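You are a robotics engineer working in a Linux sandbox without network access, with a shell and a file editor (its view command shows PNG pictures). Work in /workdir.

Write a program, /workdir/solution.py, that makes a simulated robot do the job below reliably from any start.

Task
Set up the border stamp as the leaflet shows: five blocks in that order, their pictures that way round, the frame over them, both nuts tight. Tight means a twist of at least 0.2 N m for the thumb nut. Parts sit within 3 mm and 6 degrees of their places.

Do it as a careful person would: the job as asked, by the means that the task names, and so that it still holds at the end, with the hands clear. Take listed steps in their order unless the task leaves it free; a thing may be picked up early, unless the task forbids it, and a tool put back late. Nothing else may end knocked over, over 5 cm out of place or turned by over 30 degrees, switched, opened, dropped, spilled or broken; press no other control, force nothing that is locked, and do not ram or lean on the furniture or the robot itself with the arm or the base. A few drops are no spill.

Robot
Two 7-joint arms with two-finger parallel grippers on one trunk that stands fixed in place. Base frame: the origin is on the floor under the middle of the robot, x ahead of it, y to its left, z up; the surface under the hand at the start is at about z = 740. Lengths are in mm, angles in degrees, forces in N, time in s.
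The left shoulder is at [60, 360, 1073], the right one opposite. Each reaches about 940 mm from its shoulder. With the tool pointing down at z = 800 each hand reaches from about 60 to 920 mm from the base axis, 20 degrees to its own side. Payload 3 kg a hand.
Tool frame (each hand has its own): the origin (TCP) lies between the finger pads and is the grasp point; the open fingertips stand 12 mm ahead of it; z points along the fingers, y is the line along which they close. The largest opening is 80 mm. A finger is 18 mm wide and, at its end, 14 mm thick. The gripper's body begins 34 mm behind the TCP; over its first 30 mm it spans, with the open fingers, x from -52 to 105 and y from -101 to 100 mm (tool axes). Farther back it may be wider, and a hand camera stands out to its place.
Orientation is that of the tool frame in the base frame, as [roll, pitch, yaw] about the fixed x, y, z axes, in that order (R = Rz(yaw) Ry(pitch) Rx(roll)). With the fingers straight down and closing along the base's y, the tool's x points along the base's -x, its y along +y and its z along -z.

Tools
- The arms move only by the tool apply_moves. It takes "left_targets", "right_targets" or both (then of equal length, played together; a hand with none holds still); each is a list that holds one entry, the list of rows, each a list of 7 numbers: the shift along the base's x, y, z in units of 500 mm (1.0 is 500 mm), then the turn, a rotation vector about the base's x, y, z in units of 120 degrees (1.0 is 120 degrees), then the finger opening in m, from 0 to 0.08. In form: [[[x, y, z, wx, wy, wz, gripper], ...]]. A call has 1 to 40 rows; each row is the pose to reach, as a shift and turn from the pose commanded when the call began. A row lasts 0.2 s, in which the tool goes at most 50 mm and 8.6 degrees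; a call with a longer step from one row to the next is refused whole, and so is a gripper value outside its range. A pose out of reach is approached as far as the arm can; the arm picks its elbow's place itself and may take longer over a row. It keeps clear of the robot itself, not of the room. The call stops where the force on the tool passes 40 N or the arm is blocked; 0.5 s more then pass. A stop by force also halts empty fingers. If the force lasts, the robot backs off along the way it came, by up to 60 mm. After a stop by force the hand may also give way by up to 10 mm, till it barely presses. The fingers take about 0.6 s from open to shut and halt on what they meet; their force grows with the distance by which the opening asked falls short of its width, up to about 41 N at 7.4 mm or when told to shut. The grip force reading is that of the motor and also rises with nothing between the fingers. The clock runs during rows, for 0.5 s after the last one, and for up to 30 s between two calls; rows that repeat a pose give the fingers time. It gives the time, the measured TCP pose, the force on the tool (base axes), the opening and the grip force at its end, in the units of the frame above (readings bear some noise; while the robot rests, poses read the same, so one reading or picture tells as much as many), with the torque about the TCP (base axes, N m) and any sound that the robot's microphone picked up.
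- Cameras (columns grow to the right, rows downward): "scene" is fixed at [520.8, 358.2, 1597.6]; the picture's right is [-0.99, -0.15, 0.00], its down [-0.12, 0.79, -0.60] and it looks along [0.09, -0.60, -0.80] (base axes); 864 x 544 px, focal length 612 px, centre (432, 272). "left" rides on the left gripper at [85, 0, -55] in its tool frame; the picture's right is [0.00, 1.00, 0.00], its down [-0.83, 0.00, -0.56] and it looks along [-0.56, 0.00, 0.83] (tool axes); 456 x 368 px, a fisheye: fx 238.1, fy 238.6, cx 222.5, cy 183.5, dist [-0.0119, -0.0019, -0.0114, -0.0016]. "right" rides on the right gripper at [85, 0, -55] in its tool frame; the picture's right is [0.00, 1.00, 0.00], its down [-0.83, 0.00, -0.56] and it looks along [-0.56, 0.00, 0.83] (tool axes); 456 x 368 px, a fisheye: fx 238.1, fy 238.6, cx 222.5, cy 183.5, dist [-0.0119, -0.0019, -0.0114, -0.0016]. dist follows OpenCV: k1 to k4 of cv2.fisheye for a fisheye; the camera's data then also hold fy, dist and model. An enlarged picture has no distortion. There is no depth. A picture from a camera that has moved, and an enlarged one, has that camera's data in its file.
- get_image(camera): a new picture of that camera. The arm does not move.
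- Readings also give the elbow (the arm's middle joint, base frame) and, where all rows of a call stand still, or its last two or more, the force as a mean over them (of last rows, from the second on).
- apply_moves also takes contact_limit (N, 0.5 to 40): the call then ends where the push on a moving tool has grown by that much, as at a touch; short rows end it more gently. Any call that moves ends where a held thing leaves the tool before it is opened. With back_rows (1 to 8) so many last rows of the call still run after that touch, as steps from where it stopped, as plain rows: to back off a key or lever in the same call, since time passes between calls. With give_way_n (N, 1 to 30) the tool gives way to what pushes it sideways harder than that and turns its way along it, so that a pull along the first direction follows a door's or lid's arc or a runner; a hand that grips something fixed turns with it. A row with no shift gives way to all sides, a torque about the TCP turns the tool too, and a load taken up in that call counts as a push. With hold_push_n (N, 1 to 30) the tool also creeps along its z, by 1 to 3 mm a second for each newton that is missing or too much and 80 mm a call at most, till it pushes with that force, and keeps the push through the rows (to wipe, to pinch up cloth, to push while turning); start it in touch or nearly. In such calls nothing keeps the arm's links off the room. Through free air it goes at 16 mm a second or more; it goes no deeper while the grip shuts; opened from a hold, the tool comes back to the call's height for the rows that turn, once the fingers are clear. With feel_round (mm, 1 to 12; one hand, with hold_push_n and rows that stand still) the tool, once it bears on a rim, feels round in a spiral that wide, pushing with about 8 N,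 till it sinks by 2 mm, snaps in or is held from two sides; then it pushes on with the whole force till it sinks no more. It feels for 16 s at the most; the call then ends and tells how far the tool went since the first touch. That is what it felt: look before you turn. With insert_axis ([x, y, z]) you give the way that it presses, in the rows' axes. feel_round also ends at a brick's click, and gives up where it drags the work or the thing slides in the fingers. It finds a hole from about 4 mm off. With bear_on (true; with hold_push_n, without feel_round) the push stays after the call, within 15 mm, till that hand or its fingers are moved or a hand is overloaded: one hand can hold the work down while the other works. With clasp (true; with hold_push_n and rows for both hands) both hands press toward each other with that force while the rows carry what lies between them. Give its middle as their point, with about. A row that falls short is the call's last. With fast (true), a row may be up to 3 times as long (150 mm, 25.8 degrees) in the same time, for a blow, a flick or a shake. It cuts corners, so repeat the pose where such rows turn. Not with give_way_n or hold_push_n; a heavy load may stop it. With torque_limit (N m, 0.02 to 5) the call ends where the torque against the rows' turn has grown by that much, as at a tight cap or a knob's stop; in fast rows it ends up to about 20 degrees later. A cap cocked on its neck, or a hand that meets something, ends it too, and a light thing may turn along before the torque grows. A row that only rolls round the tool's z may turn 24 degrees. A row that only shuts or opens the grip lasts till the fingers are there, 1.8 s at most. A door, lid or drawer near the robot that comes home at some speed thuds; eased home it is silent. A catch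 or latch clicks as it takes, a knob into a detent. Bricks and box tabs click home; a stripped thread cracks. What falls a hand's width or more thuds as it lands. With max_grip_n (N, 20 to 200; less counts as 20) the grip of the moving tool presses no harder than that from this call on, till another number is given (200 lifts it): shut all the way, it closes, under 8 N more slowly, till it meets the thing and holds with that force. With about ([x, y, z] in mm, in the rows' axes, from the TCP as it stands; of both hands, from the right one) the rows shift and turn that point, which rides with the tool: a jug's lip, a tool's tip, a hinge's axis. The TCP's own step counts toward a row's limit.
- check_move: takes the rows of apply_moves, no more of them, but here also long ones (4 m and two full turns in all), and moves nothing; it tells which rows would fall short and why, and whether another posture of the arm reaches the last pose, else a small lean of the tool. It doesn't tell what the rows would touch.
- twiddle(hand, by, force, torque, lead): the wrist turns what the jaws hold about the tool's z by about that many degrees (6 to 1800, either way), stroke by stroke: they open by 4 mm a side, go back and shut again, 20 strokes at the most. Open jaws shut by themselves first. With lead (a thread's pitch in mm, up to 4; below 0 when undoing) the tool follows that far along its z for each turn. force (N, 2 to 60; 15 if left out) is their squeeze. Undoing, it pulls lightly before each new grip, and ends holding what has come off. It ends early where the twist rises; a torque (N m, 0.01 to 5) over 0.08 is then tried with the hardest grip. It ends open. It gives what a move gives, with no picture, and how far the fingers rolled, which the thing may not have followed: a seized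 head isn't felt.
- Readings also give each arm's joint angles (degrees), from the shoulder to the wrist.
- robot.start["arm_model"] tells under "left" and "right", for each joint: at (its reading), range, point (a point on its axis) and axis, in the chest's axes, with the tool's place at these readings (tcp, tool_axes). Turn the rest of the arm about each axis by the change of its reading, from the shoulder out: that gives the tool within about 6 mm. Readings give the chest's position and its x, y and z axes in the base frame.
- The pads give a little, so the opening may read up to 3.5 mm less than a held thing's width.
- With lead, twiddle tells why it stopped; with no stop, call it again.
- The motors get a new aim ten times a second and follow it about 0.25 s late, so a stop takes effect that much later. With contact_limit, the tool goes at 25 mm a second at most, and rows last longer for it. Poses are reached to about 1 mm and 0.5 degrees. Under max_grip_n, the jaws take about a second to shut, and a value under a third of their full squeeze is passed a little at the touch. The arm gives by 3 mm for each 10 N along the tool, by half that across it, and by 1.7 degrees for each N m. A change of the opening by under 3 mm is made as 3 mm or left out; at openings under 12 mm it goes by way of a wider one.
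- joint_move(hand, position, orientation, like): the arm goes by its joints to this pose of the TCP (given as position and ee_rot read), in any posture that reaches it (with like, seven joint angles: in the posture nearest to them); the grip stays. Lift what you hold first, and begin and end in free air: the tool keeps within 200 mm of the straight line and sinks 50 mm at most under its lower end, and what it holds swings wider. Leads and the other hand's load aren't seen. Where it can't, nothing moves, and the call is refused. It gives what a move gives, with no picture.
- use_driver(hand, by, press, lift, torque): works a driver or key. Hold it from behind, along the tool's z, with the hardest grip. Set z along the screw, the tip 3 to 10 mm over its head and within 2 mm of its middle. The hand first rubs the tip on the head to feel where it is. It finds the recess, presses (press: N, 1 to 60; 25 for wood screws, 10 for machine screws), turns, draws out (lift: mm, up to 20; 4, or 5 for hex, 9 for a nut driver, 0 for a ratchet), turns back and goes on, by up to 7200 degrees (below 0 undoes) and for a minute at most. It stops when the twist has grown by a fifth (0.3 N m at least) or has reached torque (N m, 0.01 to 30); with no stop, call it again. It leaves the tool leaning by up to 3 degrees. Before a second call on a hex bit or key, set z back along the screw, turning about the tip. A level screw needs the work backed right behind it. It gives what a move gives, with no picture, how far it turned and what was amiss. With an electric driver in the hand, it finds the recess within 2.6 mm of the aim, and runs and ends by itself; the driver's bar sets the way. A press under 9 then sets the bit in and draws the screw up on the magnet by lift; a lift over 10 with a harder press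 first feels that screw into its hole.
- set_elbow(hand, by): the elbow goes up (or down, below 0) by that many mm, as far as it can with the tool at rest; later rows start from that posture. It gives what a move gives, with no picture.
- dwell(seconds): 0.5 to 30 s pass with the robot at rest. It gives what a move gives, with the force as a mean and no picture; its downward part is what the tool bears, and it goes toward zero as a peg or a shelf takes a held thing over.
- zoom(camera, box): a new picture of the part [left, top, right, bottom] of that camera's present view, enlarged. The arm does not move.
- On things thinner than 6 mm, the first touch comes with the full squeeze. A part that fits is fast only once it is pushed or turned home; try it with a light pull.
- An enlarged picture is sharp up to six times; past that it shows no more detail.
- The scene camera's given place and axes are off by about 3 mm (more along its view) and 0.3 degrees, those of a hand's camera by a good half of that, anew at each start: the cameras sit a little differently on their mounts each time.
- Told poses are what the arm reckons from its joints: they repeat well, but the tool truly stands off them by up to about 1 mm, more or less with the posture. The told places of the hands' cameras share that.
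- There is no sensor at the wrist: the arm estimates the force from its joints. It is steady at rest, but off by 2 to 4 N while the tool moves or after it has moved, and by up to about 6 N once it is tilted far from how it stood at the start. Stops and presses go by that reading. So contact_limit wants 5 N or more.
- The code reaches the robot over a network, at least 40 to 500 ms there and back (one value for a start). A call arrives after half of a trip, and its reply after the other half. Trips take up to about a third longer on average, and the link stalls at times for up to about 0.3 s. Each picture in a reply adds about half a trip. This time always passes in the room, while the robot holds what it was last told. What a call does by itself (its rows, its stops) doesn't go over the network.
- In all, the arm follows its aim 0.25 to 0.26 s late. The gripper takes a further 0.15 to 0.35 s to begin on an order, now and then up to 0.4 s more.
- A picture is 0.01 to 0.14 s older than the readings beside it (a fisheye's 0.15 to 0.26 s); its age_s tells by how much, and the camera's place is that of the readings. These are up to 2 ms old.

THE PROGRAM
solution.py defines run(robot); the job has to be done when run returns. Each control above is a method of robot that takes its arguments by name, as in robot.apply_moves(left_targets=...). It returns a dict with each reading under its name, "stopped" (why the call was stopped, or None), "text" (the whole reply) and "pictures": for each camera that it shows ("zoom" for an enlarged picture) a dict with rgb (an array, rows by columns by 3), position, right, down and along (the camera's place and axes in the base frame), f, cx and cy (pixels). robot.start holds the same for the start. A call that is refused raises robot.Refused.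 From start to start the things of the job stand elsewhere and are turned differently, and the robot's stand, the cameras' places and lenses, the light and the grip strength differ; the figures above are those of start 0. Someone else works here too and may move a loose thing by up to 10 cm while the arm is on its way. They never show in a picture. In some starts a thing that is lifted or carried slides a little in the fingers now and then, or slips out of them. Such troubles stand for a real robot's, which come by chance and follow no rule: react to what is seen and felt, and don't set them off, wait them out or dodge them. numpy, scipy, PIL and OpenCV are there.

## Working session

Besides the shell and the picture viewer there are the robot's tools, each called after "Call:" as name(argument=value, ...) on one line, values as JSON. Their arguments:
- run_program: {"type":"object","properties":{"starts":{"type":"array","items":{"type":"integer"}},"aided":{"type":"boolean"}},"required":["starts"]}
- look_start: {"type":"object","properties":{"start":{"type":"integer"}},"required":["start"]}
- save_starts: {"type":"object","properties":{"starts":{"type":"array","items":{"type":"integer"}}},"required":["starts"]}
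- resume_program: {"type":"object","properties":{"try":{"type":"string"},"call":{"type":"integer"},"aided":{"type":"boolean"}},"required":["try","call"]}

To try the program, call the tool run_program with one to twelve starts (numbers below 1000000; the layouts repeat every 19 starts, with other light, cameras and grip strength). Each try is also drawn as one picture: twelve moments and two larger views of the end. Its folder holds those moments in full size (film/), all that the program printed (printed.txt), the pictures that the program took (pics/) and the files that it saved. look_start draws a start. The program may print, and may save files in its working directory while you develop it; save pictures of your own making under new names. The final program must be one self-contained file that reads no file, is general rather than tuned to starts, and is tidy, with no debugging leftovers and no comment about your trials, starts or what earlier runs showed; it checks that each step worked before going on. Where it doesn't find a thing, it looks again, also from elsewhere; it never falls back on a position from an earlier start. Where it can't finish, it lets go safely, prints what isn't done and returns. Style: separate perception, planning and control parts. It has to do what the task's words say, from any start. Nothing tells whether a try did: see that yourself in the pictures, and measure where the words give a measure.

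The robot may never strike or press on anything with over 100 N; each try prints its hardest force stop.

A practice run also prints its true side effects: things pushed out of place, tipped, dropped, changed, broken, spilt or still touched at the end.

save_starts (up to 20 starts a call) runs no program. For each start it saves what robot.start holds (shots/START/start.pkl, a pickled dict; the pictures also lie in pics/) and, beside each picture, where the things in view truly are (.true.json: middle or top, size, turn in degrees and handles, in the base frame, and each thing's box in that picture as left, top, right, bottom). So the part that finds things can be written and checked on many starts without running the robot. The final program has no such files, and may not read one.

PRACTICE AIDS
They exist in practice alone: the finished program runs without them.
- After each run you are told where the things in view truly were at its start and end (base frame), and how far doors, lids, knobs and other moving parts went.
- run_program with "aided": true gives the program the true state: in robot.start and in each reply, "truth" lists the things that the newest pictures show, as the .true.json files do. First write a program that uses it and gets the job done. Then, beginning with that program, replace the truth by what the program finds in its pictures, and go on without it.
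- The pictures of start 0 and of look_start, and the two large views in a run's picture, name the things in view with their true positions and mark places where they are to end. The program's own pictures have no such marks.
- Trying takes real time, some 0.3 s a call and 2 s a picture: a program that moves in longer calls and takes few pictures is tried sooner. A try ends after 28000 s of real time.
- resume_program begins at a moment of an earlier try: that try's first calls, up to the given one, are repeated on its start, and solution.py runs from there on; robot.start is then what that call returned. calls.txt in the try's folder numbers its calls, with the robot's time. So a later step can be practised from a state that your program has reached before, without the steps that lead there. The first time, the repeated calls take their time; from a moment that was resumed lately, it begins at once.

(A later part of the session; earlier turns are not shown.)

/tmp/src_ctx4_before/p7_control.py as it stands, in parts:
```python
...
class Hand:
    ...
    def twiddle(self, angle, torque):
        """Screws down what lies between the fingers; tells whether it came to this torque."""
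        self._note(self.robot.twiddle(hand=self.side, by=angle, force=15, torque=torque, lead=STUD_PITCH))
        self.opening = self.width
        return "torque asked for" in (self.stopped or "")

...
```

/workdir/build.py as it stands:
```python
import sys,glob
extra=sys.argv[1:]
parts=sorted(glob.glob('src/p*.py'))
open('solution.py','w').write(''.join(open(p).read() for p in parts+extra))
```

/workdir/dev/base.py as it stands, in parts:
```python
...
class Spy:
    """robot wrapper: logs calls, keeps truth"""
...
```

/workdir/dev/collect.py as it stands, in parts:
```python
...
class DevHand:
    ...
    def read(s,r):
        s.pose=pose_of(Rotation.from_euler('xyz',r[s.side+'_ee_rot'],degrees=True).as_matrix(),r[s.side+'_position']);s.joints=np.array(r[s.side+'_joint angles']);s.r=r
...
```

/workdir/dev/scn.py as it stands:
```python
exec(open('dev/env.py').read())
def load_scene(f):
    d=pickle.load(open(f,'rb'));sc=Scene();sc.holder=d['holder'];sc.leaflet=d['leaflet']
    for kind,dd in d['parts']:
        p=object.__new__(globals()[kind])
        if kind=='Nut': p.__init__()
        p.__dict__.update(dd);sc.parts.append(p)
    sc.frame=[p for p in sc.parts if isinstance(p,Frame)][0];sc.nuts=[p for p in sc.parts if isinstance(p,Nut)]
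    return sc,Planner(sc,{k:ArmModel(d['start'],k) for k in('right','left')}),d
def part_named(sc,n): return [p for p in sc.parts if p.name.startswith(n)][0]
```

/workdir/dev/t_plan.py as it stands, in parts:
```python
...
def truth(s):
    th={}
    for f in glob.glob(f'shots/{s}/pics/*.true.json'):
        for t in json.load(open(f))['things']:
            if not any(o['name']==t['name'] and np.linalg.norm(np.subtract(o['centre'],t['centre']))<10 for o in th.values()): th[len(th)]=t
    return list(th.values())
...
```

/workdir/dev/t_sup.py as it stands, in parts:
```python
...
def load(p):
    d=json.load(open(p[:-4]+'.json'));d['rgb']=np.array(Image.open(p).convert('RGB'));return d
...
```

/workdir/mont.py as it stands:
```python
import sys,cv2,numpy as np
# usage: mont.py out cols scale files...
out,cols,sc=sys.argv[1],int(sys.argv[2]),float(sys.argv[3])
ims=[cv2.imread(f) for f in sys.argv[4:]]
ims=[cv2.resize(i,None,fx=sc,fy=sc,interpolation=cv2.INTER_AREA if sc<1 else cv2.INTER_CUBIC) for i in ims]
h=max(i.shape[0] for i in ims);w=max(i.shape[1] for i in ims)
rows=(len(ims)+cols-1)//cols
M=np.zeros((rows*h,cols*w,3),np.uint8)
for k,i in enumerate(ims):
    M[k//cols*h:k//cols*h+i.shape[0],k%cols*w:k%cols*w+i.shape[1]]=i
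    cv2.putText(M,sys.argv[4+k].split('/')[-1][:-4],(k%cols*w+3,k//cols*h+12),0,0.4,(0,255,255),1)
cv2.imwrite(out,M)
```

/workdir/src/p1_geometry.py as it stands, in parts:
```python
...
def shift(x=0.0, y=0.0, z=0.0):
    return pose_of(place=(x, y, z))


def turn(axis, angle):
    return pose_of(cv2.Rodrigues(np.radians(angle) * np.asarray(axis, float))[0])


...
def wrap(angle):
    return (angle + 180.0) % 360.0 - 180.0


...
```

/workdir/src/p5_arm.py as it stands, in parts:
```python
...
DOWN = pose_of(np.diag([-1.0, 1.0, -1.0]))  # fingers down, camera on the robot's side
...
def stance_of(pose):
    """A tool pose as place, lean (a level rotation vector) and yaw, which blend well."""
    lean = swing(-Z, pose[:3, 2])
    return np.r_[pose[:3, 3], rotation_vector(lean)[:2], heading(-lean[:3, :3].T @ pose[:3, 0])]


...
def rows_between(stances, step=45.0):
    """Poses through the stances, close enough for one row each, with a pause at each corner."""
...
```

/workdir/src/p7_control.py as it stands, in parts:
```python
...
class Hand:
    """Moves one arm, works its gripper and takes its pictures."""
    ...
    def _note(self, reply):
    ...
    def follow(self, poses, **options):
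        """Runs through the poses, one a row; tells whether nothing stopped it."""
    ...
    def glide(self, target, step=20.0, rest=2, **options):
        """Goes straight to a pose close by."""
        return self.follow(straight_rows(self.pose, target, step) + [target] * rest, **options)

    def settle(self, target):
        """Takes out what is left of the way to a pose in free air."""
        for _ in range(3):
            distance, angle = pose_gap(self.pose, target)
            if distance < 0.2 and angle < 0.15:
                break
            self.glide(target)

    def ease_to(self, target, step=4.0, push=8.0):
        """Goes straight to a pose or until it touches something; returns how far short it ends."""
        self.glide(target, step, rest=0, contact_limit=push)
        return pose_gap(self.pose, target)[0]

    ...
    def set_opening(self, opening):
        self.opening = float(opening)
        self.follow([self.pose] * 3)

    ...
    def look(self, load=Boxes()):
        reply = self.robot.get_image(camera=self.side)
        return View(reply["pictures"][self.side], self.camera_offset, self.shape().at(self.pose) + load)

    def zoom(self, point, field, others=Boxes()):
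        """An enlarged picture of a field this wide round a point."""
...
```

```bash
cd /workdir && cat > dev/exp5.py <<'E'

_F=open('out.txt','w',buffering=1)
def log(*a): print(*a,file=_F)
def run(robot):
    now=robot.start;robot=Spy(robot);robot.last=now;robot.start=pickle.load(open('/workdir/shots/0/start.pkl','rb'))
    R=Hand(robot,'right');R._note(now);R.opening=40
    def tr():
        R.zoom(R.pose[:3,3]+[0,0,-8],90)
        n=min(robot.truth['thumb nut'],key=lambda t:np.linalg.norm(np.array(t['centre'])-R.pose[:3,3]))
        b=robot.truth.get('stamp kit board',[{}])[0]
        return n['centre'],n['yaw'],b.get('centre'),b.get('yaw')
    def mz(): return robot.last['right_moment'][2]
    def yaw(): return stance_of(R.pose)[5]
    c=tr()[0];log(tr())
    g=shift(c[0],c[1],814)@turn(Z,90)@DOWN
    def home():
        R.set_opening(42)
        s0,s1=stance_of(R.pose),stance_of(g)
        if s0[5]>s1[5]+5: s0[5]-=360
        R.follow(rows_between([s0,s1]));R.settle(g)
    home();m=[]
    for k in range(10):
        R.follow([g@turn(Z,4*k+4)]);m.append(mz())
    log('air',np.round(m,2),np.mean(m))
    for lim in (0.15,0.2,0.25,0.3):
        home();R.follow([g@turn(Z,a) for a in range(3,61,3)],torque_limit=lim);log('air lim',lim,round(90-yaw()))
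    for stroke in range(3):
        home();R.set_opening(0);p=R.pose;log('stroke',stroke,'w',R.width,robot.last['right_finger_force'],tr())
        for k in range(6):
            m=[]
            for j in range(5):
                R.follow([p@turn(Z,4*(5*k+j+1))]);m.append(mz())
            log('  ',round(90-yaw()),np.round(m,2),'F',robot.last['right_wrist_force'],'w',R.width,tr())
            if min(m)<-0.9 or max(m)>0.9: break
    for lim in (0.25,0.3,0.35,0.4,0.5,0.6):
        home();R.set_opening(0);a=[]
        for j in range(3):
            p=R.pose;y0=yaw();R.follow([p@turn(Z,a) for a in range(2,41,2)],torque_limit=lim);a.append((round(y0-yaw()),'torque' in R.stopped))
        log('lim',lim,a,tr())
    R.set_opening(42);R.glide(shift(z=60)@R.pose)
E
python3 build.py dev/base.py dev/exp5.py
```

```text
(no output)
```

Call:
resume_program(try="021_start16", call=351, aided=true)

```text
start 16: the program ran to its end; ended at 1028 s after 232 calls; force stops 0; side effects: none; picture: runs/022_start16/film.png
truly, at the start (base frame, mm): orange carrot block middle [845.0, -271.0, 761.0], turned -91.0 degrees; yellow flower block middle [691.0, 106.0, 767.0], turned -84.0 degrees; pink rabbit block middle [748.0, -400.0, 767.0], turned -38.0 degrees; blue egg block middle [768.0, 117.0, 767.0], turned 158.0 degrees; red heart block middle [800.0, -99.0, 767.0], turned -16.0 degrees; clamp frame middle [616.0, -199.0, 759.0], turned -90.0 degrees; thumb nut middle [633.0, 10.0, 754.0], turned 71.0 degrees; thumb nut middle [775.0, -310.0, 754.0], turned 119.0 degrees; green star block middle [703.0, -379.0, 767.0], turned -90.0 degrees; stamp holder middle [698.0, -199.0, 779.0], turned -90.0 degrees; stamp kit board middle [698.0, -199.0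, 763.0], turned -90.0 degrees
truly, at the end (base frame, mm): orange carrot block middle [699.0, -147.0, 805.0], turned -90.0 degrees; yellow flower block middle [699.0, -173.0, 805.0], turned -90.0 degrees; pink rabbit block middle [699.0, -199.0, 805.0], turned -90.0 degrees; blue egg block middle [699.0, -225.0, 805.0], turned -90.0 degrees; red heart block middle [698.0, -251.0, 805.0], turned -90.0 degrees; clamp frame middle [699.0, -199.0, 795.0], turned 90.0 degrees; thumb nut middle [699.0, -99.0, 805.0], turned 44.0 degrees; thumb nut middle [775.0, -310.0, 754.0], turned 118.0 degrees; stamp holder middle [699.0, -199.0, 779.0], turned -90.0 degrees; stamp kit board middle [699.0, -199.0, 763.0], turned -90.0 degrees; stamp leaflet middle [954.0, -218.0, 873.0], turned -90.0 degrees; green star block middle [703.0, -379.0, 767.0], turned -90.0 degrees
```

```bash
cd /workdir; grep -v "stopped:" runs/022_start16/out.txt | cut -c1-220; cat runs/022_start16/printed.txt | tail -5
```

```text
([699.0, -99.0, 805.0], 68.0, [698.0, -199.0, 763.0], -90.0)
air [-0.07 -0.16  0.   -0.09 -0.08 -0.19 -0.12  0.   -0.04 -0.1 ] -0.08499999999999999
air lim 0.15 60
air lim 0.2 60
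air lim 0.25 60
air lim 0.3 60
stroke 0 w 26.1 20.0 ([699.0, -99.0, 805.0], 68.0, [698.0, -199.0, 763.0], -90.0)
   20 [-0.03  0.11  0.32  0.22  0.14] F [2.8, 0.8, 0.8] w 25.9 ([698.0, -99.0, 806.0], 59.0, [698.0, -199.0, 763.0], -90.0)
   40 [ 0.15  0.18 -0.01 -0.02 -0.05] F [1.9, 1.1, -1.2] w 26.1 ([698.0, -99.0, 805.0], 59.0, [698.0, -199.0, 763.0], -90.0)
   60 [ 0.    0.22  0.13  0.25 -0.13] F [2.0, 1.3, -1.2] w 26.4 ([699.0, -99.0, 805.0], 58.0, [698.0, -199.0, 763.0], -90.0)
   80 [-0.03  0.01  0.    0.15  0.11] F [2.9, -0.9, 1.0] w 25.9 ([699.0, -98.0, 805.0], 57.0, [698.0, -199.0, 763.0], -90.0)
   100 [0.25 0.14 0.03 0.02 0.  ] F [-0.5, 0.6, 1.9] w 26.2 ([699.0, -99.0, 805.0], 57.0, [698.0, -199.0, 763.0], -90.0)
   120 [-0.09  0.02  0.15  0.07  0.14] F [-2.2, -4.6, 1.1] w 26.4 ([698.0, -98.0, 805.0], 56.0, [698.0, -199.0, 763.0], -90.0)
stroke 1 w 26.3 20.5 ([699.0, -98.0, 805.0], 56.0, [698.0, -199.0, 763.0], -90.0)
   20 [ 0.15  0.    0.12 -0.1   0.21] F [-3.8, -0.3, -0.4] w 25.9 ([699.0, -99.0, 805.0], 56.0, [698.0, -199.0, 763.0], -90.0)
   40 [0.12 0.13 0.24 0.03 0.04] F [-5.2, 1.3, 1.7] w 26.3 ([699.0, -99.0, 805.0], 55.0, [699.0, -199.0, 763.0], -90.0)
   60 [0.09 0.08 0.27 0.29 0.23] F [-0.3, 1.1, 0.9] w 26.3 ([700.0, -99.0, 805.0], 55.0, [699.0, -199.0, 763.0], -90.0)
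   80 [ 0.14  0.13 -0.02  0.02  0.13] F [1.5, 0.5, -0.9] w 25.9 ([700.0, -99.0, 805.0], 54.0, [699.0, -199.0, 763.0], -90.0)
   101 [ 0.35  0.22  0.13  0.16 -0.03] F [-2.5, 2.9, 0.0] w 26.3 ([700.0, -99.0, 805.0], 54.0, [699.0, -199.0, 763.0], -90.0)
   120 [-0.1  -0.13  0.16  0.16  0.16] F [-0.1, 1.2, 0.5] w 26.3 ([700.0, -99.0, 805.0], 53.0, [699.0, -199.0, 763.0], -90.0)
stroke 2 w 26.2 19.8 ([699.0, -99.0, 805.0], 54.0, [699.0, -199.0, 763.0], -90.0)
   20 [0.   0.05 0.03 0.04 0.05] F [4.5, -0.2, 1.2] w 25.9 ([699.0, -99.0, 805.0], 53.0, [699.0, -199.0, 763.0], -90.0)
   40 [0.19 0.15 0.3  0.11 0.19] F [3.2, -2.5, -0.6] w 26.4 ([699.0, -99.0, 805.0], 53.0, [699.0, -199.0, 763.0], -90.0)
   60 [-0.06  0.    0.2   0.22  0.22] F [2.4, -3.6, 0.8] w 26.2 ([699.0, -98.0, 805.0], 52.0, [699.0, -199.0, 763.0], -90.0)
   80 [ 0.12  0.06  0.14  0.01 -0.03] F [1.6, 0.2, 1.3] w 25.9 ([698.0, -98.0, 805.0], 52.0, [699.0, -199.0, 763.0], -90.0)
   100 [0.13 0.18 0.12 0.1  0.  ] F [2.1, -3.1, -0.2] w 26.4 ([699.0, -98.0, 805.0], 51.0, [699.0, -199.0, 763.0], -90.0)
   120 [0.13 0.03 0.01 0.23 0.15] F [-2.4, 1.9, 0.3] w 26.1 ([699.0, -98.0, 805.0], 51.0, [699.0, -199.0, 763.0], -90.0)
lim 0.25 [(1, True), (26, True), (0, True)] ([699.0, -99.0, 805.0], 50.0, [699.0, -199.0, 763.0], -90.0)
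lim 0.3 [(25, True), (2, True), (0, True)] ([699.0, -99.0, 805.0], 50.0, [699.0, -199.0, 763.0], -90.0)
lim 0.35 [(25, True), (32, True), (39, False)] ([699.0, -99.0, 805.0], 48.0, [699.0, -199.0, 763.0], -90.0)
lim 0.4 [(29, True), (2, True), (39, False)] ([700.0, -99.0, 805.0], 47.0, [699.0, -199.0, 763.0], -90.0)
lim 0.5 [(40, False), (40, False), (40, False)] ([700.0, -99.0, 805.0], 46.0, [699.0, -199.0, 763.0], -90.0)
lim 0.6 [(40, False), (40, False), (40, False)] ([699.0, -99.0, 805.0], 44.0, [699.0, -199.0, 763.0], -90.0)
```

```bash
cd /workdir && python3 - <<'E'
s=open('dev/exp5.py').read()
i=s.index("    home();m=[]")
s=s[:i]+'''    def ff(): return robot.last['right_finger_force'],robot.last['right_width']
    home();R.set_opening(0);log('plain',ff());R.follow([R.pose]*5);log('plain later',ff())
    home();R.opening=0;R.follow([R.pose]*8,max_grip_n=200);log('200',ff());R.follow([R.pose]*5);log('later',ff())
    home();R.opening=0;R.follow([R.pose]*8,max_grip_n=60);log('60',ff());R.follow([R.pose]*5);log('later',ff())
    home();R.opening=0;R.follow([R.pose]*8,max_grip_n=200);log('200',ff())
    home();R.set_opening(15);log('to 15',ff())
    home();R.glide(shift(z=60)@R.pose);R.set_opening(0);log('empty',ff());log(robot.last['text'])
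    L=Hand(robot,'left');L._note(robot.last);L.set_opening(0);log('left empty',robot.last['left_finger_force'])
'''
open('dev/exp6.py','w').write(s)
E
python3 build.py dev/base.py dev/exp6.py; grep -rh "finger_force" runs/0{0,1}*/printed.txt | sort | uniq -c | sort -rn | head
```

```text
      1 right_finger_force: 0.1
      1 left_finger_force: 0.2
      1 dict_keys(['stopped', 'text', 'time_s', 'left_position', 'left_ee_rot', 'left_wrist_force', 'left_moment', 'left_width', 'left_finger_force', 'left_joint angles', 'left_elbow', 'right_position', 'right_ee_rot', 'right_wrist_force', 'right_moment', 'right_width', 'right_finger_force', 'right_joint angles', 'right_elbow', 'chest position', 'chest axes', 'truth', 'pictures', 'arm_model'])
      1 dict_keys(['stopped', 'text', 'time_s', 'left_position', 'left_ee_rot', 'left_wrist_force', 'left_moment', 'left_width', 'left_finger_force', 'left_joint angles', 'left_elbow', 'right_position', 'right_ee_rot', 'right_wrist_force', 'right_moment', 'right_width', 'right_finger_force', 'right_joint angles', 'right_elbow', "right joints allow a turn about the tool's z of", 'chest position', 'chest axes', 'truth', 'pictures'])
```

Call:
resume_program(try="021_start16", call=351, aided=true)

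```text
start 16: the program ran to its end; ended at 762 s after 44 calls; force stops 0; side effects: none; picture: runs/023_start16/film.png
truly, at the start (base frame, mm): orange carrot block middle [845.0, -271.0, 761.0], turned -91.0 degrees; yellow flower block middle [691.0, 106.0, 767.0], turned -84.0 degrees; pink rabbit block middle [748.0, -400.0, 767.0], turned -38.0 degrees; blue egg block middle [768.0, 117.0, 767.0], turned 158.0 degrees; red heart block middle [800.0, -99.0, 767.0], turned -16.0 degrees; clamp frame middle [616.0, -199.0, 759.0], turned -90.0 degrees; thumb nut middle [633.0, 10.0, 754.0], turned 71.0 degrees; thumb nut middle [775.0, -310.0, 754.0], turned 119.0 degrees; green star block middle [703.0, -379.0, 767.0], turned -90.0 degrees; stamp holder middle [698.0, -199.0, 779.0], turned -90.0 degrees; stamp kit board middle [698.0, -199.0, 763.0], turned -90.0 degrees
truly, at the end (base frame, mm): orange carrot block middle [699.0, -147.0, 805.0], turned -90.0 degrees; yellow flower block middle [699.0, -173.0, 805.0], turned -90.0 degrees; pink rabbit block middle [699.0, -199.0, 805.0], turned -90.0 degrees; blue egg block middle [699.0, -225.0, 805.0], turned -90.0 degrees; red heart block middle [699.0, -251.0, 805.0], turned -90.0 degrees; clamp frame middle [699.0, -199.0, 795.0], turned 90.0 degrees; thumb nut middle [699.0, -99.0, 805.0], turned 68.0 degrees; thumb nut middle [776.0, -310.0, 754.0], turned 118.0 degrees; stamp holder middle [699.0, -199.0, 779.0], turned -90.0 degrees; stamp kit board middle [699.0, -199.0, 763.0], turned -90.0 degrees; stamp leaflet middle [954.0, -218.0, 873.0], turned -90.0 degrees; green star block middle [704.0, -379.0, 767.0], turned -90.0 degrees
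```

```bash
cd /workdir; cut -c1-220 runs/023_start16/out.txt
```

```text
([699.0, -99.0, 805.0], 68.0, [698.0, -199.0, 763.0], -90.0)
plain (20.2, 26.1)
plain later (19.9, 26.1)
200 (19.9, 26.1)
later (19.9, 26.1)
60 (20.0, 26.1)
later (20.1, 26.1)
200 (20.2, 26.1)
to 15 (20.3, 26.1)
empty (15.3, 0.0)
time_s: 759.3
left_position: [379.7, 450.0, 1060.1]
left_ee_rot: [180.0, 0.0, -179.9]
left_wrist_force: [1.5, 2.2, 0.7]
left_mean force: [1.46, 2.22, 0.78]
left_moment: [-0.05, -0.06, -0.02]
left_width: 80.0
left_finger_force: 0.1
left_joint angles: [6.6, -41.5, -20.9, 156.0, -15.2, 64.5, -2.6]
left_elbow: [-88.0, 406.9, 1360.9]
right_position: [699.1, -99.4, 873.7]
right_ee_rot: [-179.9, -0.2, -90.3]
right_wrist_force: [1.1, 1.1, 1.0]
right_mean force: [1.16, 1.12, 0.89]
right_moment: [0.0, 0.1, -0.06]
right_width: 0.0
right_finger_force: 15.3
right_joint angles: [6.1, 39.7, 19.2, 93.0, -16.1, 50.1, -58.2]
right_elbow: [316.9, -305.1, 1266.9]
right joints allow a turn about the tool's z of: [210.0, -170.0]
chest position: [0.0, 0.2, 1072.9]
chest axes: [[1.0, 0.0, 0.0], [0.0, 1.0, 0.0], [0.0, 0.0, 1.0]]
left empty 12.8
```

```bash
cd /workdir && cat > dev/exp7.py <<'E'

_F=open('out.txt','w',buffering=1)
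def log(*a): print(*a,file=_F)
def run(robot):
    robot=Spy(robot);robot.last=robot.start
    R=Hand(robot,'right')
    def ff(): return robot.last['right_finger_force'],robot.last['right_width']
    R.set_opening(0);R.follow([R.pose]*3);e=ff();R.set_opening(60)
    R.follow(rows_between([stance_of(R.pose),stance_of(shift(640,-300,1000)@DOWN)]));R.look()
    ts=[t for k,v in robot.truth.items() if 'block' in k for t in v if t['tilt']<3 and t['centre'][1]<-150 and t['centre'][0]<780]
    t=min(ts,key=lambda t:t['centre'][0]);g=shift(*t['centre'])@shift(z=10)@turn(Z,wrap(2*t['yaw'])/2)@DOWN
    R.set_opening(40)
    R.follow(rows_between([stance_of(R.pose),stance_of(shift(z=80)@g)]));R.settle(shift(z=80)@g);R.ease_to(g,step=8)
    R.set_opening(0);R.follow([R.pose]*3);print(e,ff());R.set_opening(40);R.glide(shift(z=80)@R.pose)
E
python3 build.py dev/base.py dev/exp7.py
```

```text
(no output)
```

Call:
run_program(starts=[0,16,18,4,13,5], aided=true)

```text
start 0: the program ran to its end; ended at 24 s after 15 calls; force stops 0; side effects: none; picture: runs/024_start0/film.png
truly, at the start (base frame, mm): orange carrot block middle [732.0, -254.0, 767.0], turned -67.0 degrees; yellow flower block middle [755.0, -51.0, 767.0], turned 174.0 degrees; pink rabbit block middle [669.0, -468.0, 767.0], turned -167.0 degrees; blue egg block middle [666.0, 19.0, 767.0], turned 66.0 degrees; red heart block middle [744.0, 77.0, 767.0], turned -151.0 degrees; clamp frame middle [566.0, -149.0, 759.0], turned -90.0 degrees; thumb nut middle [547.0, 72.0, 754.0], turned -133.0 degrees; thumb nut middle [765.0, -402.0, 754.0], turned 77.0 degrees; green star block middle [653.0, -329.0, 767.0], turned -90.0 degrees; stamp holder middle [648.0, -149.0, 779.0],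 turned -90.0 degrees; stamp kit board middle [648.0, -149.0, 763.0], turned -90.0 degrees
truly, at the end (base frame, mm): orange carrot block middle [732.0, -254.0, 767.0], turned -67.0 degrees; yellow flower block middle [755.0, -51.0, 767.0], turned 174.0 degrees; pink rabbit block middle [669.0, -468.0, 767.0], turned -167.0 degrees; blue egg block middle [666.0, 19.0, 767.0], turned 66.0 degrees; red heart block middle [744.0, 77.0, 767.0], turned -151.0 degrees; clamp frame middle [566.0, -149.0, 759.0], turned -90.0 degrees; thumb nut middle [547.0, 72.0, 754.0], turned -133.0 degrees; thumb nut middle [765.0, -402.0, 754.0], turned 77.0 degrees; green star block middle [653.0, -329.0, 767.0], turned -90.0 degrees; stamp holder middle [648.0, -149.0, 779.0], turned -90.0 degrees; stamp kit board middle [648.0, -149.0, 763.0], turned -90.0 degrees; stamp leaflet middle [961.0, -107.0, 873.0], turned -95.0 degrees
(32.0, 0.0) (40.7, 19.6)

start 16: the program ran to its end; ended at 28 s after 15 calls; force stops 0; side effects: none; picture: runs/024_start16/film.png
truly, at the start (base frame, mm): orange carrot block middle [845.0, -271.0, 761.0], turned -91.0 degrees; yellow flower block middle [691.0, 106.0, 767.0], turned -84.0 degrees; pink rabbit block middle [748.0, -400.0, 767.0], turned -38.0 degrees; blue egg block middle [768.0, 117.0, 767.0], turned 158.0 degrees; red heart block middle [800.0, -99.0, 767.0], turned -16.0 degrees; clamp frame middle [616.0, -199.0, 759.0], turned -90.0 degrees; thumb nut middle [633.0, 10.0, 754.0], turned 71.0 degrees; thumb nut middle [775.0, -310.0, 754.0], turned 119.0 degrees; green star block middle [703.0, -379.0, 767.0], turned -90.0 degrees; stamp holder middle [698.0, -199.0, 779.0], turned -90.0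 degrees; stamp kit board middle [698.0, -199.0, 763.0], turned -90.0 degrees
truly, at the end (base frame, mm): orange carrot block middle [845.0, -271.0, 761.0], turned -91.0 degrees; yellow flower block middle [691.0, 106.0, 767.0], turned -84.0 degrees; pink rabbit block middle [748.0, -400.0, 767.0], turned -38.0 degrees; blue egg block middle [768.0, 117.0, 767.0], turned 158.0 degrees; red heart block middle [800.0, -99.0, 767.0], turned -16.0 degrees; clamp frame middle [616.0, -199.0, 759.0], turned -90.0 degrees; thumb nut middle [633.0, 10.0, 754.0], turned 71.0 degrees; thumb nut middle [775.0, -310.0, 754.0], turned 119.0 degrees; green star block middle [703.0, -379.0, 767.0], turned -90.0 degrees; stamp holder middle [698.0, -199.0, 779.0], turned -90.0 degrees; stamp kit board middle [698.0, -199.0, 763.0], turned -90.0 degrees; stamp leaflet middle [954.0, -218.0, 873.0], turned -90.0 degrees
(15.4, 0.0) (19.8, 19.7)

start 18: the program ran to its end; ended at 28 s after 15 calls; force stops 0; side effects: none; picture: runs/024_start18/film.png
truly, at the start (base frame, mm): orange carrot block middle [834.0, -226.0, 763.0], turned -75.0 degrees; yellow flower block middle [836.0, -103.0, 760.0], turned 34.0 degrees; pink rabbit block middle [765.0, -257.0, 767.0], turned 73.0 degrees; blue egg block middle [852.0, 86.0, 751.0], turned -48.0 degrees; red heart block middle [786.0, -146.0, 767.0], turned 84.0 degrees; clamp frame middle [616.0, -149.0, 759.0], turned -90.0 degrees; thumb nut middle [607.0, 7.0, 754.0], turned -123.0 degrees; thumb nut middle [659.0, -372.0, 754.0], turned -103.0 degrees; stamp holder middle [698.0, -149.0, 779.0], turned -90.0 degrees; green star block middle [703.0, -329.0, 767.0], turned -90.0 degrees;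 stamp kit board middle [698.0, -149.0, 763.0], turned -90.0 degrees
truly, at the end (base frame, mm): orange carrot block middle [834.0, -226.0, 763.0], turned -75.0 degrees; yellow flower block middle [836.0, -103.0, 760.0], turned 34.0 degrees; pink rabbit block middle [765.0, -257.0, 767.0], turned 73.0 degrees; blue egg block middle [852.0, 86.0, 751.0], turned -48.0 degrees; red heart block middle [786.0, -146.0, 767.0], turned 84.0 degrees; clamp frame middle [616.0, -149.0, 759.0], turned -90.0 degrees; thumb nut middle [607.0, 7.0, 754.0], turned -123.0 degrees; thumb nut middle [659.0, -372.0, 754.0], turned -103.0 degrees; green star block middle [702.0, -329.0, 767.0], turned -90.0 degrees; stamp holder middle [698.0, -149.0, 779.0], turned -90.0 degrees; stamp kit board middle [698.0, -149.0, 763.0], turned -90.0 degrees; stamp leaflet middle [995.0, -82.0, 873.0], turned -98.0 degrees
(21.3, 0.0) (30.4, 19.6)

start 4: the program ran to its end; ended at 31 s after 15 calls; force stops 0; side effects: none; picture: runs/024_start4/film.png
truly, at the start (base frame, mm): orange carrot block middle [712.0, -325.0, 767.0], turned 47.0 degrees; yellow flower block middle [715.0, 120.0, 767.0], turned -45.0 degrees; pink rabbit block middle [544.0, -439.0, 767.0], turned -117.0 degrees; blue egg block middle [746.0, -87.0, 767.0], turned 88.0 degrees; red heart block middle [809.0, -148.0, 751.0], turned 151.0 degrees; clamp frame middle [566.0, -199.0, 759.0], turned -90.0 degrees; thumb nut middle [578.0, 8.0, 754.0], turned -111.0 degrees; thumb nut middle [597.0, -442.0, 754.0], turned 159.0 degrees; green star block middle [653.0, -379.0, 767.0], turned -90.0 degrees; stamp holder middle [648.0, -199.0, 779.0], turned -90.0 degrees; stamp kit board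 middle [648.0, -199.0, 763.0], turned -90.0 degrees
truly, at the end (base frame, mm): orange carrot block middle [712.0, -325.0, 767.0], turned 47.0 degrees; yellow flower block middle [715.0, 120.0, 767.0], turned -45.0 degrees; pink rabbit block middle [544.0, -439.0, 767.0], turned -117.0 degrees; blue egg block middle [746.0, -87.0, 767.0], turned 88.0 degrees; red heart block middle [809.0, -148.0, 751.0], turned 151.0 degrees; clamp frame middle [566.0, -199.0, 759.0], turned -90.0 degrees; thumb nut middle [578.0, 8.0, 754.0], turned -111.0 degrees; thumb nut middle [597.0, -442.0, 754.0], turned 159.0 degrees; green star block middle [653.0, -379.0, 767.0], turned -90.0 degrees; stamp holder middle [648.0, -199.0, 779.0], turned -90.0 degrees; stamp kit board middle [648.0, -199.0, 763.0], turned -90.0 degrees
(25.3, 0.0) (32.4, 19.4)

start 13: the program ran to its end; ended at 25 s after 15 calls; force stops 0; side effects: none; picture: runs/024_start13/film.png
truly, at the start (base frame, mm): orange carrot block middle [789.0, -282.0, 767.0], turned -179.0 degrees; yellow flower block middle [814.0, -85.0, 767.0], turned 134.0 degrees; pink rabbit block middle [753.0, -435.0, 767.0], turned -38.0 degrees; blue egg block middle [725.0, 137.0, 767.0], turned -26.0 degrees; red heart block middle [768.0, 210.0, 751.0], turned 27.0 degrees; clamp frame middle [616.0, -149.0, 759.0], turned -90.0 degrees; thumb nut middle [653.0, 10.0, 754.0], turned -2.0 degrees; thumb nut middle [837.0, -304.0, 747.0], turned 71.0 degrees; stamp holder middle [698.0, -149.0, 779.0], turned -90.0 degrees; stamp kit board middle [698.0, -149.0, 763.0], turned -90.0 degrees; green star block middle [703.0, -329.0, 767.0], turned -90.0 degrees
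truly, at the end (base frame, mm): orange carrot block middle [789.0, -282.0, 767.0], turned -179.0 degrees; yellow flower block middle [814.0, -85.0, 767.0], turned 134.0 degrees; pink rabbit block middle [753.0, -435.0, 767.0], turned -38.0 degrees; blue egg block middle [725.0, 137.0, 767.0], turned -26.0 degrees; red heart block middle [768.0, 210.0, 751.0], turned 27.0 degrees; clamp frame middle [616.0, -149.0, 759.0], turned -90.0 degrees; thumb nut middle [653.0, 10.0, 754.0], turned -2.0 degrees; thumb nut middle [837.0, -304.0, 747.0], turned 71.0 degrees; green star block middle [702.0, -329.0, 767.0], turned -90.0 degrees; stamp holder middle [698.0, -149.0, 779.0], turned -90.0 degrees; stamp kit board middle [698.0, -149.0, 763.0], turned -90.0 degrees; stamp leaflet middle [1014.0, -184.0, 873.0], turned -92.0 degrees
(32.2, 0.0) (44.3, 19.6)

start 5: the program ran to its end; ended at 24 s after 15 calls; force stops 0; side effects: none; picture: runs/024_start5/film.png
truly, at the start (base frame, mm): orange carrot block middle [539.0, -430.0, 767.0], turned -74.0 degrees; yellow flower block middle [756.0, 13.0, 767.0], turned -19.0 degrees; pink rabbit block middle [605.0, -342.0, 767.0], turned 153.0 degrees; blue egg block middle [709.0, 76.0, 767.0], turned -32.0 degrees; red heart block middle [707.0, -147.0, 767.0], turned -127.0 degrees; clamp frame middle [566.0, -149.0, 759.0], turned -90.0 degrees; thumb nut middle [702.0, -261.0, 754.0], turned -136.0 degrees; thumb nut middle [512.0, -309.0, 747.0], turned 85.0 degrees; green star block middle [653.0, -329.0, 767.0], turned -90.0 degrees; stamp holder middle [648.0, -149.0, 779.0], turned -90.0 degrees; stamp kit board middle [648.0, -149.0, 763.0], turned -90.0 degrees
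truly, at the end (base frame, mm): orange carrot block middle [539.0, -431.0, 767.0], turned -74.0 degrees; yellow flower block middle [756.0, 13.0, 767.0], turned -19.0 degrees; pink rabbit block middle [605.0, -342.0, 767.0], turned 153.0 degrees; blue egg block middle [709.0, 76.0, 767.0], turned -32.0 degrees; red heart block middle [707.0, -147.0, 767.0], turned -127.0 degrees; clamp frame middle [566.0, -149.0, 759.0], turned -90.0 degrees; thumb nut middle [702.0, -261.0, 754.0], turned -136.0 degrees; thumb nut middle [512.0, -309.0, 747.0], turned 85.0 degrees; green star block middle [653.0, -329.0, 767.0], turned -90.0 degrees; stamp holder middle [648.0, -149.0, 779.0], turned -90.0 degrees; stamp kit board middle [648.0, -149.0, 763.0], turned -90.0 degrees
(23.1, 0.0) (30.1, 19.5)
```

```bash
cd /workdir
python3 - <<'E'
s=open('/workdir/dev/exp5.py').read()
i=s.index("    home();m=[]")
s=s[:i]+'''    def tw(**k):
        t=robot.last['time_s'];r=robot.twiddle(hand='right',**k);R._note(r)
        log('twiddle',k,[l for l in r['text'].split('\\n') if not l.startswith(('left','right','chest','truth','time'))][:4],round(r['time_s']-t),stance_of(R.pose).round(1),tr())
    def undo(n):
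        for _ in range(n):
            home();p=R.pose;R.follow([p@turn(Z,a) for a in range(20,181,20)]);R.set_opening(0);p=R.pose
            R.follow([shift(z=a/360)@p@turn(Z,-a) for a in range(10,181,10)]);log('undone',tr())
    undo(1)
    home();tw(by=720,force=15,lead=1)
    home();tw(by=360,force=15,lead=1)
    undo(1)
    home();tw(by=720,force=22,lead=1,torque=0.08)
    undo(1)
    for k in range(2):
        home();R.set_opening(0);p=R.pose;t=robot.last['time_s']
        R.follow([shift(z=-a/360)@p@turn(Z,a) for a in range(10,201,10)],torque_limit=0.3);log('own',round(90-yaw()),R.stopped[:60],round(robot.last['time_s']-t,1),tr())
    R.set_opening(42);R.glide(shift(z=60)@R.pose)
'''
open('/workdir/dev/exp6.py','w').write(s)
E
python3 build.py dev/base.py dev/exp6.py
```

```text
(no output)
```

Call:
resume_program(try="021_start16", call=351, aided=true)

```text
start 16: the program ran to its end; ended at 880 s after 70 calls; force stops 0; side effects: none; picture: runs/025_start16/film.png
truly, at the start (base frame, mm): orange carrot block middle [845.0, -271.0, 761.0], turned -91.0 degrees; yellow flower block middle [691.0, 106.0, 767.0], turned -84.0 degrees; pink rabbit block middle [748.0, -400.0, 767.0], turned -38.0 degrees; blue egg block middle [768.0, 117.0, 767.0], turned 158.0 degrees; red heart block middle [800.0, -99.0, 767.0], turned -16.0 degrees; clamp frame middle [616.0, -199.0, 759.0], turned -90.0 degrees; thumb nut middle [633.0, 10.0, 754.0], turned 71.0 degrees; thumb nut middle [775.0, -310.0, 754.0], turned 119.0 degrees; green star block middle [703.0, -379.0, 767.0], turned -90.0 degrees; stamp holder middle [698.0, -199.0, 779.0], turned -90.0 degrees; stamp kit board middle [698.0, -199.0, 763.0], turned -90.0 degrees
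truly, at the end (base frame, mm): orange carrot block middle [699.0, -147.0, 805.0], turned -90.0 degrees; yellow flower block middle [699.0, -173.0, 805.0], turned -90.0 degrees; pink rabbit block middle [699.0, -199.0, 805.0], turned -90.0 degrees; blue egg block middle [699.0, -225.0, 805.0], turned -90.0 degrees; red heart block middle [699.0, -251.0, 805.0], turned -90.0 degrees; clamp frame middle [700.0, -199.0, 795.0], turned 90.0 degrees; thumb nut middle [699.0, -99.0, 805.0], turned 64.0 degrees; thumb nut middle [775.0, -310.0, 754.0], turned 118.0 degrees; stamp holder middle [699.0, -199.0, 779.0], turned -90.0 degrees; stamp kit board middle [699.0, -199.0, 763.0], turned -90.0 degrees; stamp leaflet middle [954.0, -218.0, 873.0], turned -90.0 degrees; green star block middle [703.0, -379.0, 767.0], turned -90.0 degrees
```

```bash
cd /workdir; grep -v "   stopped" runs/025_start16/out.txt | cut -c1-330
```

```text
([699.0, -99.0, 805.0], 68.0, [698.0, -199.0, 763.0], -90.0)
undone ([699.0, -99.0, 805.0], -112.0, [698.0, -199.0, 763.0], -90.0)
twiddle {'by': 720, 'force': 15, 'lead': 1} ['fingers rolled: 202.0', 'strokes: 4', 'stopped: it turns too hard, or the strokes slip, at about 0.39 N m'] 24 [699.  -99.  814.   -0.2  -0.6   7.7] ([698.0, -99.0, 805.0], 61.0, [698.0, -199.0, 763.0], -90.0)
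twiddle {'by': 360, 'force': 15, 'lead': 1} ['fingers rolled: 77.0', 'strokes: 4', 'stopped: it turns too hard, or the strokes slip, at about 0.38 N m'] 28 [699.5 -99.3 813.7   0.    0.   72.7] ([699.0, -99.0, 805.0], 60.0, [699.0, -199.0, 763.0], -90.0)
undone ([699.0, -99.0, 805.0], -138.0, [699.0, -199.0, 763.0], -90.0)
twiddle {'by': 720, 'force': 22, 'lead': 1, 'torque': 0.08} ['fingers rolled: 125.0', 'strokes: 5', 'stopped: the twist at the wrist rose to the torque asked for'] 24 [698.8 -99.5 813.9  -0.2  -0.1 -37.9] ([699.0, -99.0, 805.0], 95.0, [699.0, -199.0, 763.0], -90.0)
undone ([699.0, -99.0, 805.0], -85.0, [699.0, -199.0, 763.0], -90.0)
own 200  4.6 ([699.0, -99.0, 805.0], 85.0, [699.0, -199.0, 763.0], -90.0)
own 40 stopped in row 6 (right hand): the torque grew by the amount 2.2 ([699.0, -99.0, 805.0], 64.0, [699.0, -199.0, 763.0], -90.0)
```

```bash
cd /workdir
head -30 runs/021_start7/out.txt | cut -c1-200; echo; head -14 runs/021_start12/out.txt | cut -c1-200; grep -E "holder|lowered" runs/021_start12/out.txt | sed -n 5,16p; python3 - <<'E'
import pickle
for s in (7,12):
    m=pickle.load(open(f'/workdir/runs/021_start{s}/meta.pkl','rb'))
    print([ (t['centre'],t['yaw']) for t in m[0]['truth'] if 'holder' in t['name']])
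E
cat dev/pic.py
```

```text
[11 p5 t19] MISHAP the holder is not to be seen
[21 p10 t36] MISHAP the holder is not to be seen
[31 p15 t54] MISHAP the holder is not to be seen
[41 p20 t71] MISHAP the holder is not to be seen
[42 p20 t75] END real 163s

[5 p2 t8]  holder 0.70 [ 649.8 -223.7  792. ] -90.1
[7 p3 t11]  holder 0.68 [ 647.6 -224.   792. ] -90.2
[9 p4 t16]  holder 0.66 [ 650.7 -220.7  791.8] -90.2
[11 p5 t18]  holder 0.68 [ 648.9 -219.5  791.9] -90.0
[11 p5 t18] calib right True [ 2.05 -0.6  -1.45]
[19 p9 t31] leaflet [ 847. -188.  744.] -82 [('orange', 0.09), ('yellow', 0.01), ('pink', 0.16), ('blue', 0.06), ('red', 0.32)]
[21 p10 t37]  see green block 1 l0.98 [ 653. -428.  766.] err[-0.4  1.   0. ] yaw180 tilt0/0 
[23 p11 t39]  see nut 1 l0.97 [ 606. -401.  754.] err[ 0.4  1.2 -0.3] yaw180 tilt0/0 
[25 p12 t43]  see nut 2 r0.97 [ 606. -401.  754.] err[ 0.2  1.2 -0. ] yaw180 tilt0/0 
[27 p13 t45]  see pink block 1 l1.00 [ 488. -393.  753.] err[-0.3  1.3  0.5] yaw0 tilt98/98 unoriented
[29 p14 t50]  see pink block 2 r0.87 [ 489. -393.  752.] err[-0.   0.8 -0.2] yaw-0 tilt99/98 unoriented
[31 p15 t52]  see orange block 1 l1.00 [ 745. -322.  766.] err[-0.2  0.8 -0. ] yaw-0 tilt0/0 
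[33 p16 t55]  see frame 1 l1.00 [ 566. -247.  759.] err[ 0.1  1.5 -0.1] yaw-0 tilt1/0 
[35 p17 t59]  see blue block 1 l1.00 [ 728. -154.  766.] err[-0.2  0.8 -0. ] yaw0 tilt0/0 
[65 p26 t116]  lowered 0.3
[86 p31 t147]  holder 0.83 [ 648.1 -221.8  792.6] -90.1
[91 p31 t154]  lowered 7.5
[100 p34 t163]  holder 0.82 [ 648.  -221.6  792.5] -90.2
[105 p34 t170]  lowered 7.7
[115 p37 t196]  holder 0.84 [ 648.3 -221.6  792.6] -90.2
[120 p37 t203]  lowered 7.6
[130 p40 t230]  holder 0.83 [ 648.2 -221.2  792.7] -90.2
[135 p40 t236]  lowered 7.8
[145 p41 t268]  lowered -0.4
[168 p47 t297]  holder 0.84 [ 648.6 -221.2  792.5] -90.2
[173 p47 t304]  lowered 7.7
[([648.0, -149.0, 779.0], -90.0)]
[([648.0, -249.0, 779.0], -90.0)]
exec(open('dev/scn.py').read())
from dev.util import load
def run_pic(run,k,scene=None,without=None,others=None):
    meta=[m for m in pickle.load(open(f'{run}/meta.pkl','rb')) if m['k']==k][0]
    off=pickle.load(open(sorted(glob.glob(f'{run}/scene_*.pkl'))[0],'rb'))['offsets'][meta['side']]
    p=load(sorted(glob.glob(f'{run}/pics/*.png'))[k+2])
    pos,rot,w=meta['tool'];T=pose_of(Rotation.from_euler('xyz',rot,degrees=True).as_matrix(),pos)
    v=View(p,off,(GRIPPER_BODY+finger_boxes(w)).at(T),others or Boxes())
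    return v,T,meta['truth']
```

```bash
cd /workdir && python3 mont.py /tmp/m.png 3 1 $(ls runs/021_start7/pics/*.png | sed -n 4,6p) $(ls runs/021_start12/pics/*.png | sed -n 4,6p)
```

```text
(no output)
```

View /tmp/m.png

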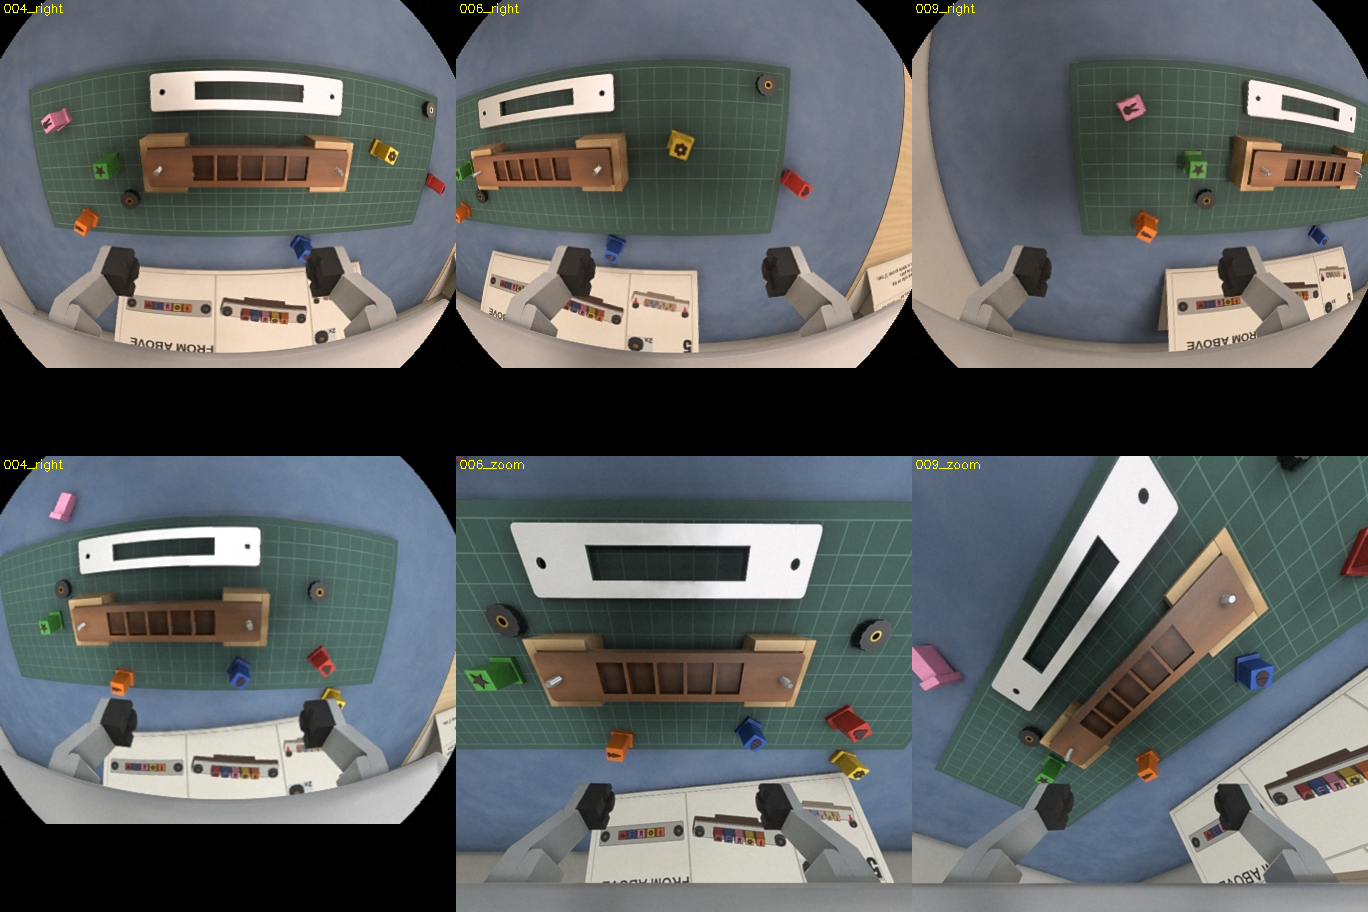

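```bash
cd /workdir && cat dev/env.py dev/util.py dev/scn.py | head -60; cat > /tmp/wb.py <<'E'
exec(open('dev/env.py').read())
from dev.util import load
import pickle,glob
def ref(rgb):
    return np.median(rgb[345:365,130:320].reshape(-1,3),axis=0)
for s in range(19):
    st=pickle.load(open(f'shots/{s}/start.pkl','rb'))
    out=[]
    for side in ('right','left'):
        c=ref(st['pictures'][side]['rgb'].astype(float));out.append(f'{side} {c} {(c/c.mean()).round(3)}')
    later=[]
    for f in sorted(glob.glob(f'runs/021_start{s}/pics/*_right.png'))[1:6]:
        c=ref(load(f)['rgb'].astype(float));later.append(f'{c[0]/c[2]:.2f}')
    print(s,*out,later)
E
python3 /tmp/wb.py
```

```text
import sys,pickle,time,glob
exec(''.join(open(p).read() for p in sorted(glob.glob('src/p*.py'))))
np.set_printoptions(suppress=True,linewidth=200,precision=2)
def mkview(p,T,off=(0,0,0),w=80): return View(p,np.array(off,float),(GRIPPER_BODY+finger_boxes(w)).at(T))
def draw(v,outline,pose,im=None,col=(0,255,255)):
    im=np.ascontiguousarray(v.rgb.clip(0,255).astype('u1')) if im is None else im
    for e in outline(carry(invert(pose),v.eye)):
        P=carry(pose,e.points)
        if len(P)==0: continue
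        for u in v.project(P[v.shows(P)]): im[int(round(u[1])),int(round(u[0]))]=col
    return im
import json,glob,cv2,numpy as np
from scipy.spatial.transform import Rotation as Rot
def load(f):
    d=json.load(open(f[:-4]+'.json'))
    d={k:(np.array(v) if isinstance(v,list) else v) for k,v in d.items()}
    d['rgb']=cv2.imread(f)[...,::-1].copy();return d
exec(open('dev/env.py').read())
def load_scene(f):
    d=pickle.load(open(f,'rb'));sc=Scene();sc.holder=d['holder'];sc.leaflet=d['leaflet']
    for kind,dd in d['parts']:
        p=object.__new__(globals()[kind])
        if kind=='Nut': p.__init__()
        p.__dict__.update(dd);sc.parts.append(p)
    sc.frame=[p for p in sc.parts if isinstance(p,Frame)][0];sc.nuts=[p for p in sc.parts if isinstance(p,Nut)]
    return sc,Planner(sc,{k:ArmModel(d['start'],k) for k in('right','left')}),d
def part_named(sc,n): return [p for p in sc.parts if p.name.startswith(n)][0]
0 right [122. 115. 107.] [1.06 1.   0.93] left [140. 136. 130.] [1.03 1.   0.96] []
1 right [161. 156. 157.] [1.02 0.99 0.99] left [167. 163. 159.] [1.02 1.   0.97] ['0.98', '0.97', '1.00', '1.01', '0.99']
2 right [150. 140. 128.] [1.08 1.   0.92] left [142. 133. 122.] [1.07 1.   0.92] []
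3 right [148. 150. 145.] [1.   1.02 0.98] left [135. 131. 125.] [1.04 1.   0.96] []
4 right [159. 155. 142.] [1.05 1.02 0.93] left [143. 136. 124.] [1.06 1.01 0.92] ['1.07', '1.08', '1.09', '1.11']
5 right [106. 110. 105.] [0.99 1.03 0.98] left [125. 130. 130.] [0.97 1.01 1.01] ['0.98', '0.98', '0.95', '1.00']
6 right [133. 119. 100.] [1.13 1.01 0.85] left [127. 116. 103.] [1.1  1.01 0.89] []
7 right [161. 145. 132.] [1.1  0.99 0.9 ] left [132. 127. 120.] [1.04 1.   0.95] ['1.18', '1.17', '1.18', '1.18', '1.20']
8 right [132. 129. 120.] [1.04 1.02 0.94] left [141. 141. 129.] [1.03 1.03 0.94] []
9 right [153. 140. 125.] [1.1 1.  0.9] left [149. 142. 129.] [1.06 1.01 0.92] []
10 right [111. 107. 105.] [1.03 0.99 0.97] left [107. 102.  95.] [1.06 1.01 0.94] ['1.02', '0.99', '1.03', '1.04', '1.01']
11 right [145. 136. 119.] [1.09 1.02 0.89] left [175. 165. 148.] [1.08 1.01 0.91] []
12 right [129. 128. 124.] [1.02 1.01 0.98] left [135. 140. 136.] [0.98 1.02 0.99] ['1.01', '1.00', '1.01', '1.03']
13 right [141. 136. 127.] [1.05 1.01 0.94] left [149. 139. 127.] [1.08 1.   0.92] ['1.05', '1.04', '1.07', '1.08']
14 right [120. 112. 101.] [1.08 1.01 0.91] left [101.  97.  88.] [1.06 1.02 0.92] ['1.17', '1.14', '1.17', '1.19']
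15 right [143. 137. 121.] [1.07 1.02 0.91] left [145. 142. 126.] [1.05 1.03 0.92] ['1.14', '1.15', '1.17', '1.18']
16 right [136. 130. 121.] [1.05 1.01 0.94] left [105.  99.  93.] [1.06 1.   0.94] ['1.07', '1.04', '1.08', '1.08', '1.12']
17 right [138. 131. 115.] [1.08 1.02 0.9 ] left [134. 129. 115.] [1.06 1.02 0.91] ['1.14', '1.12', '1.14', '1.16']
18 right [178. 163. 145.] [1.1  1.01 0.9 ] left [139. 129. 117.] [1.08 1.   0.91] ['1.18', '1.17', '1.19', '1.20', '1.17']
```

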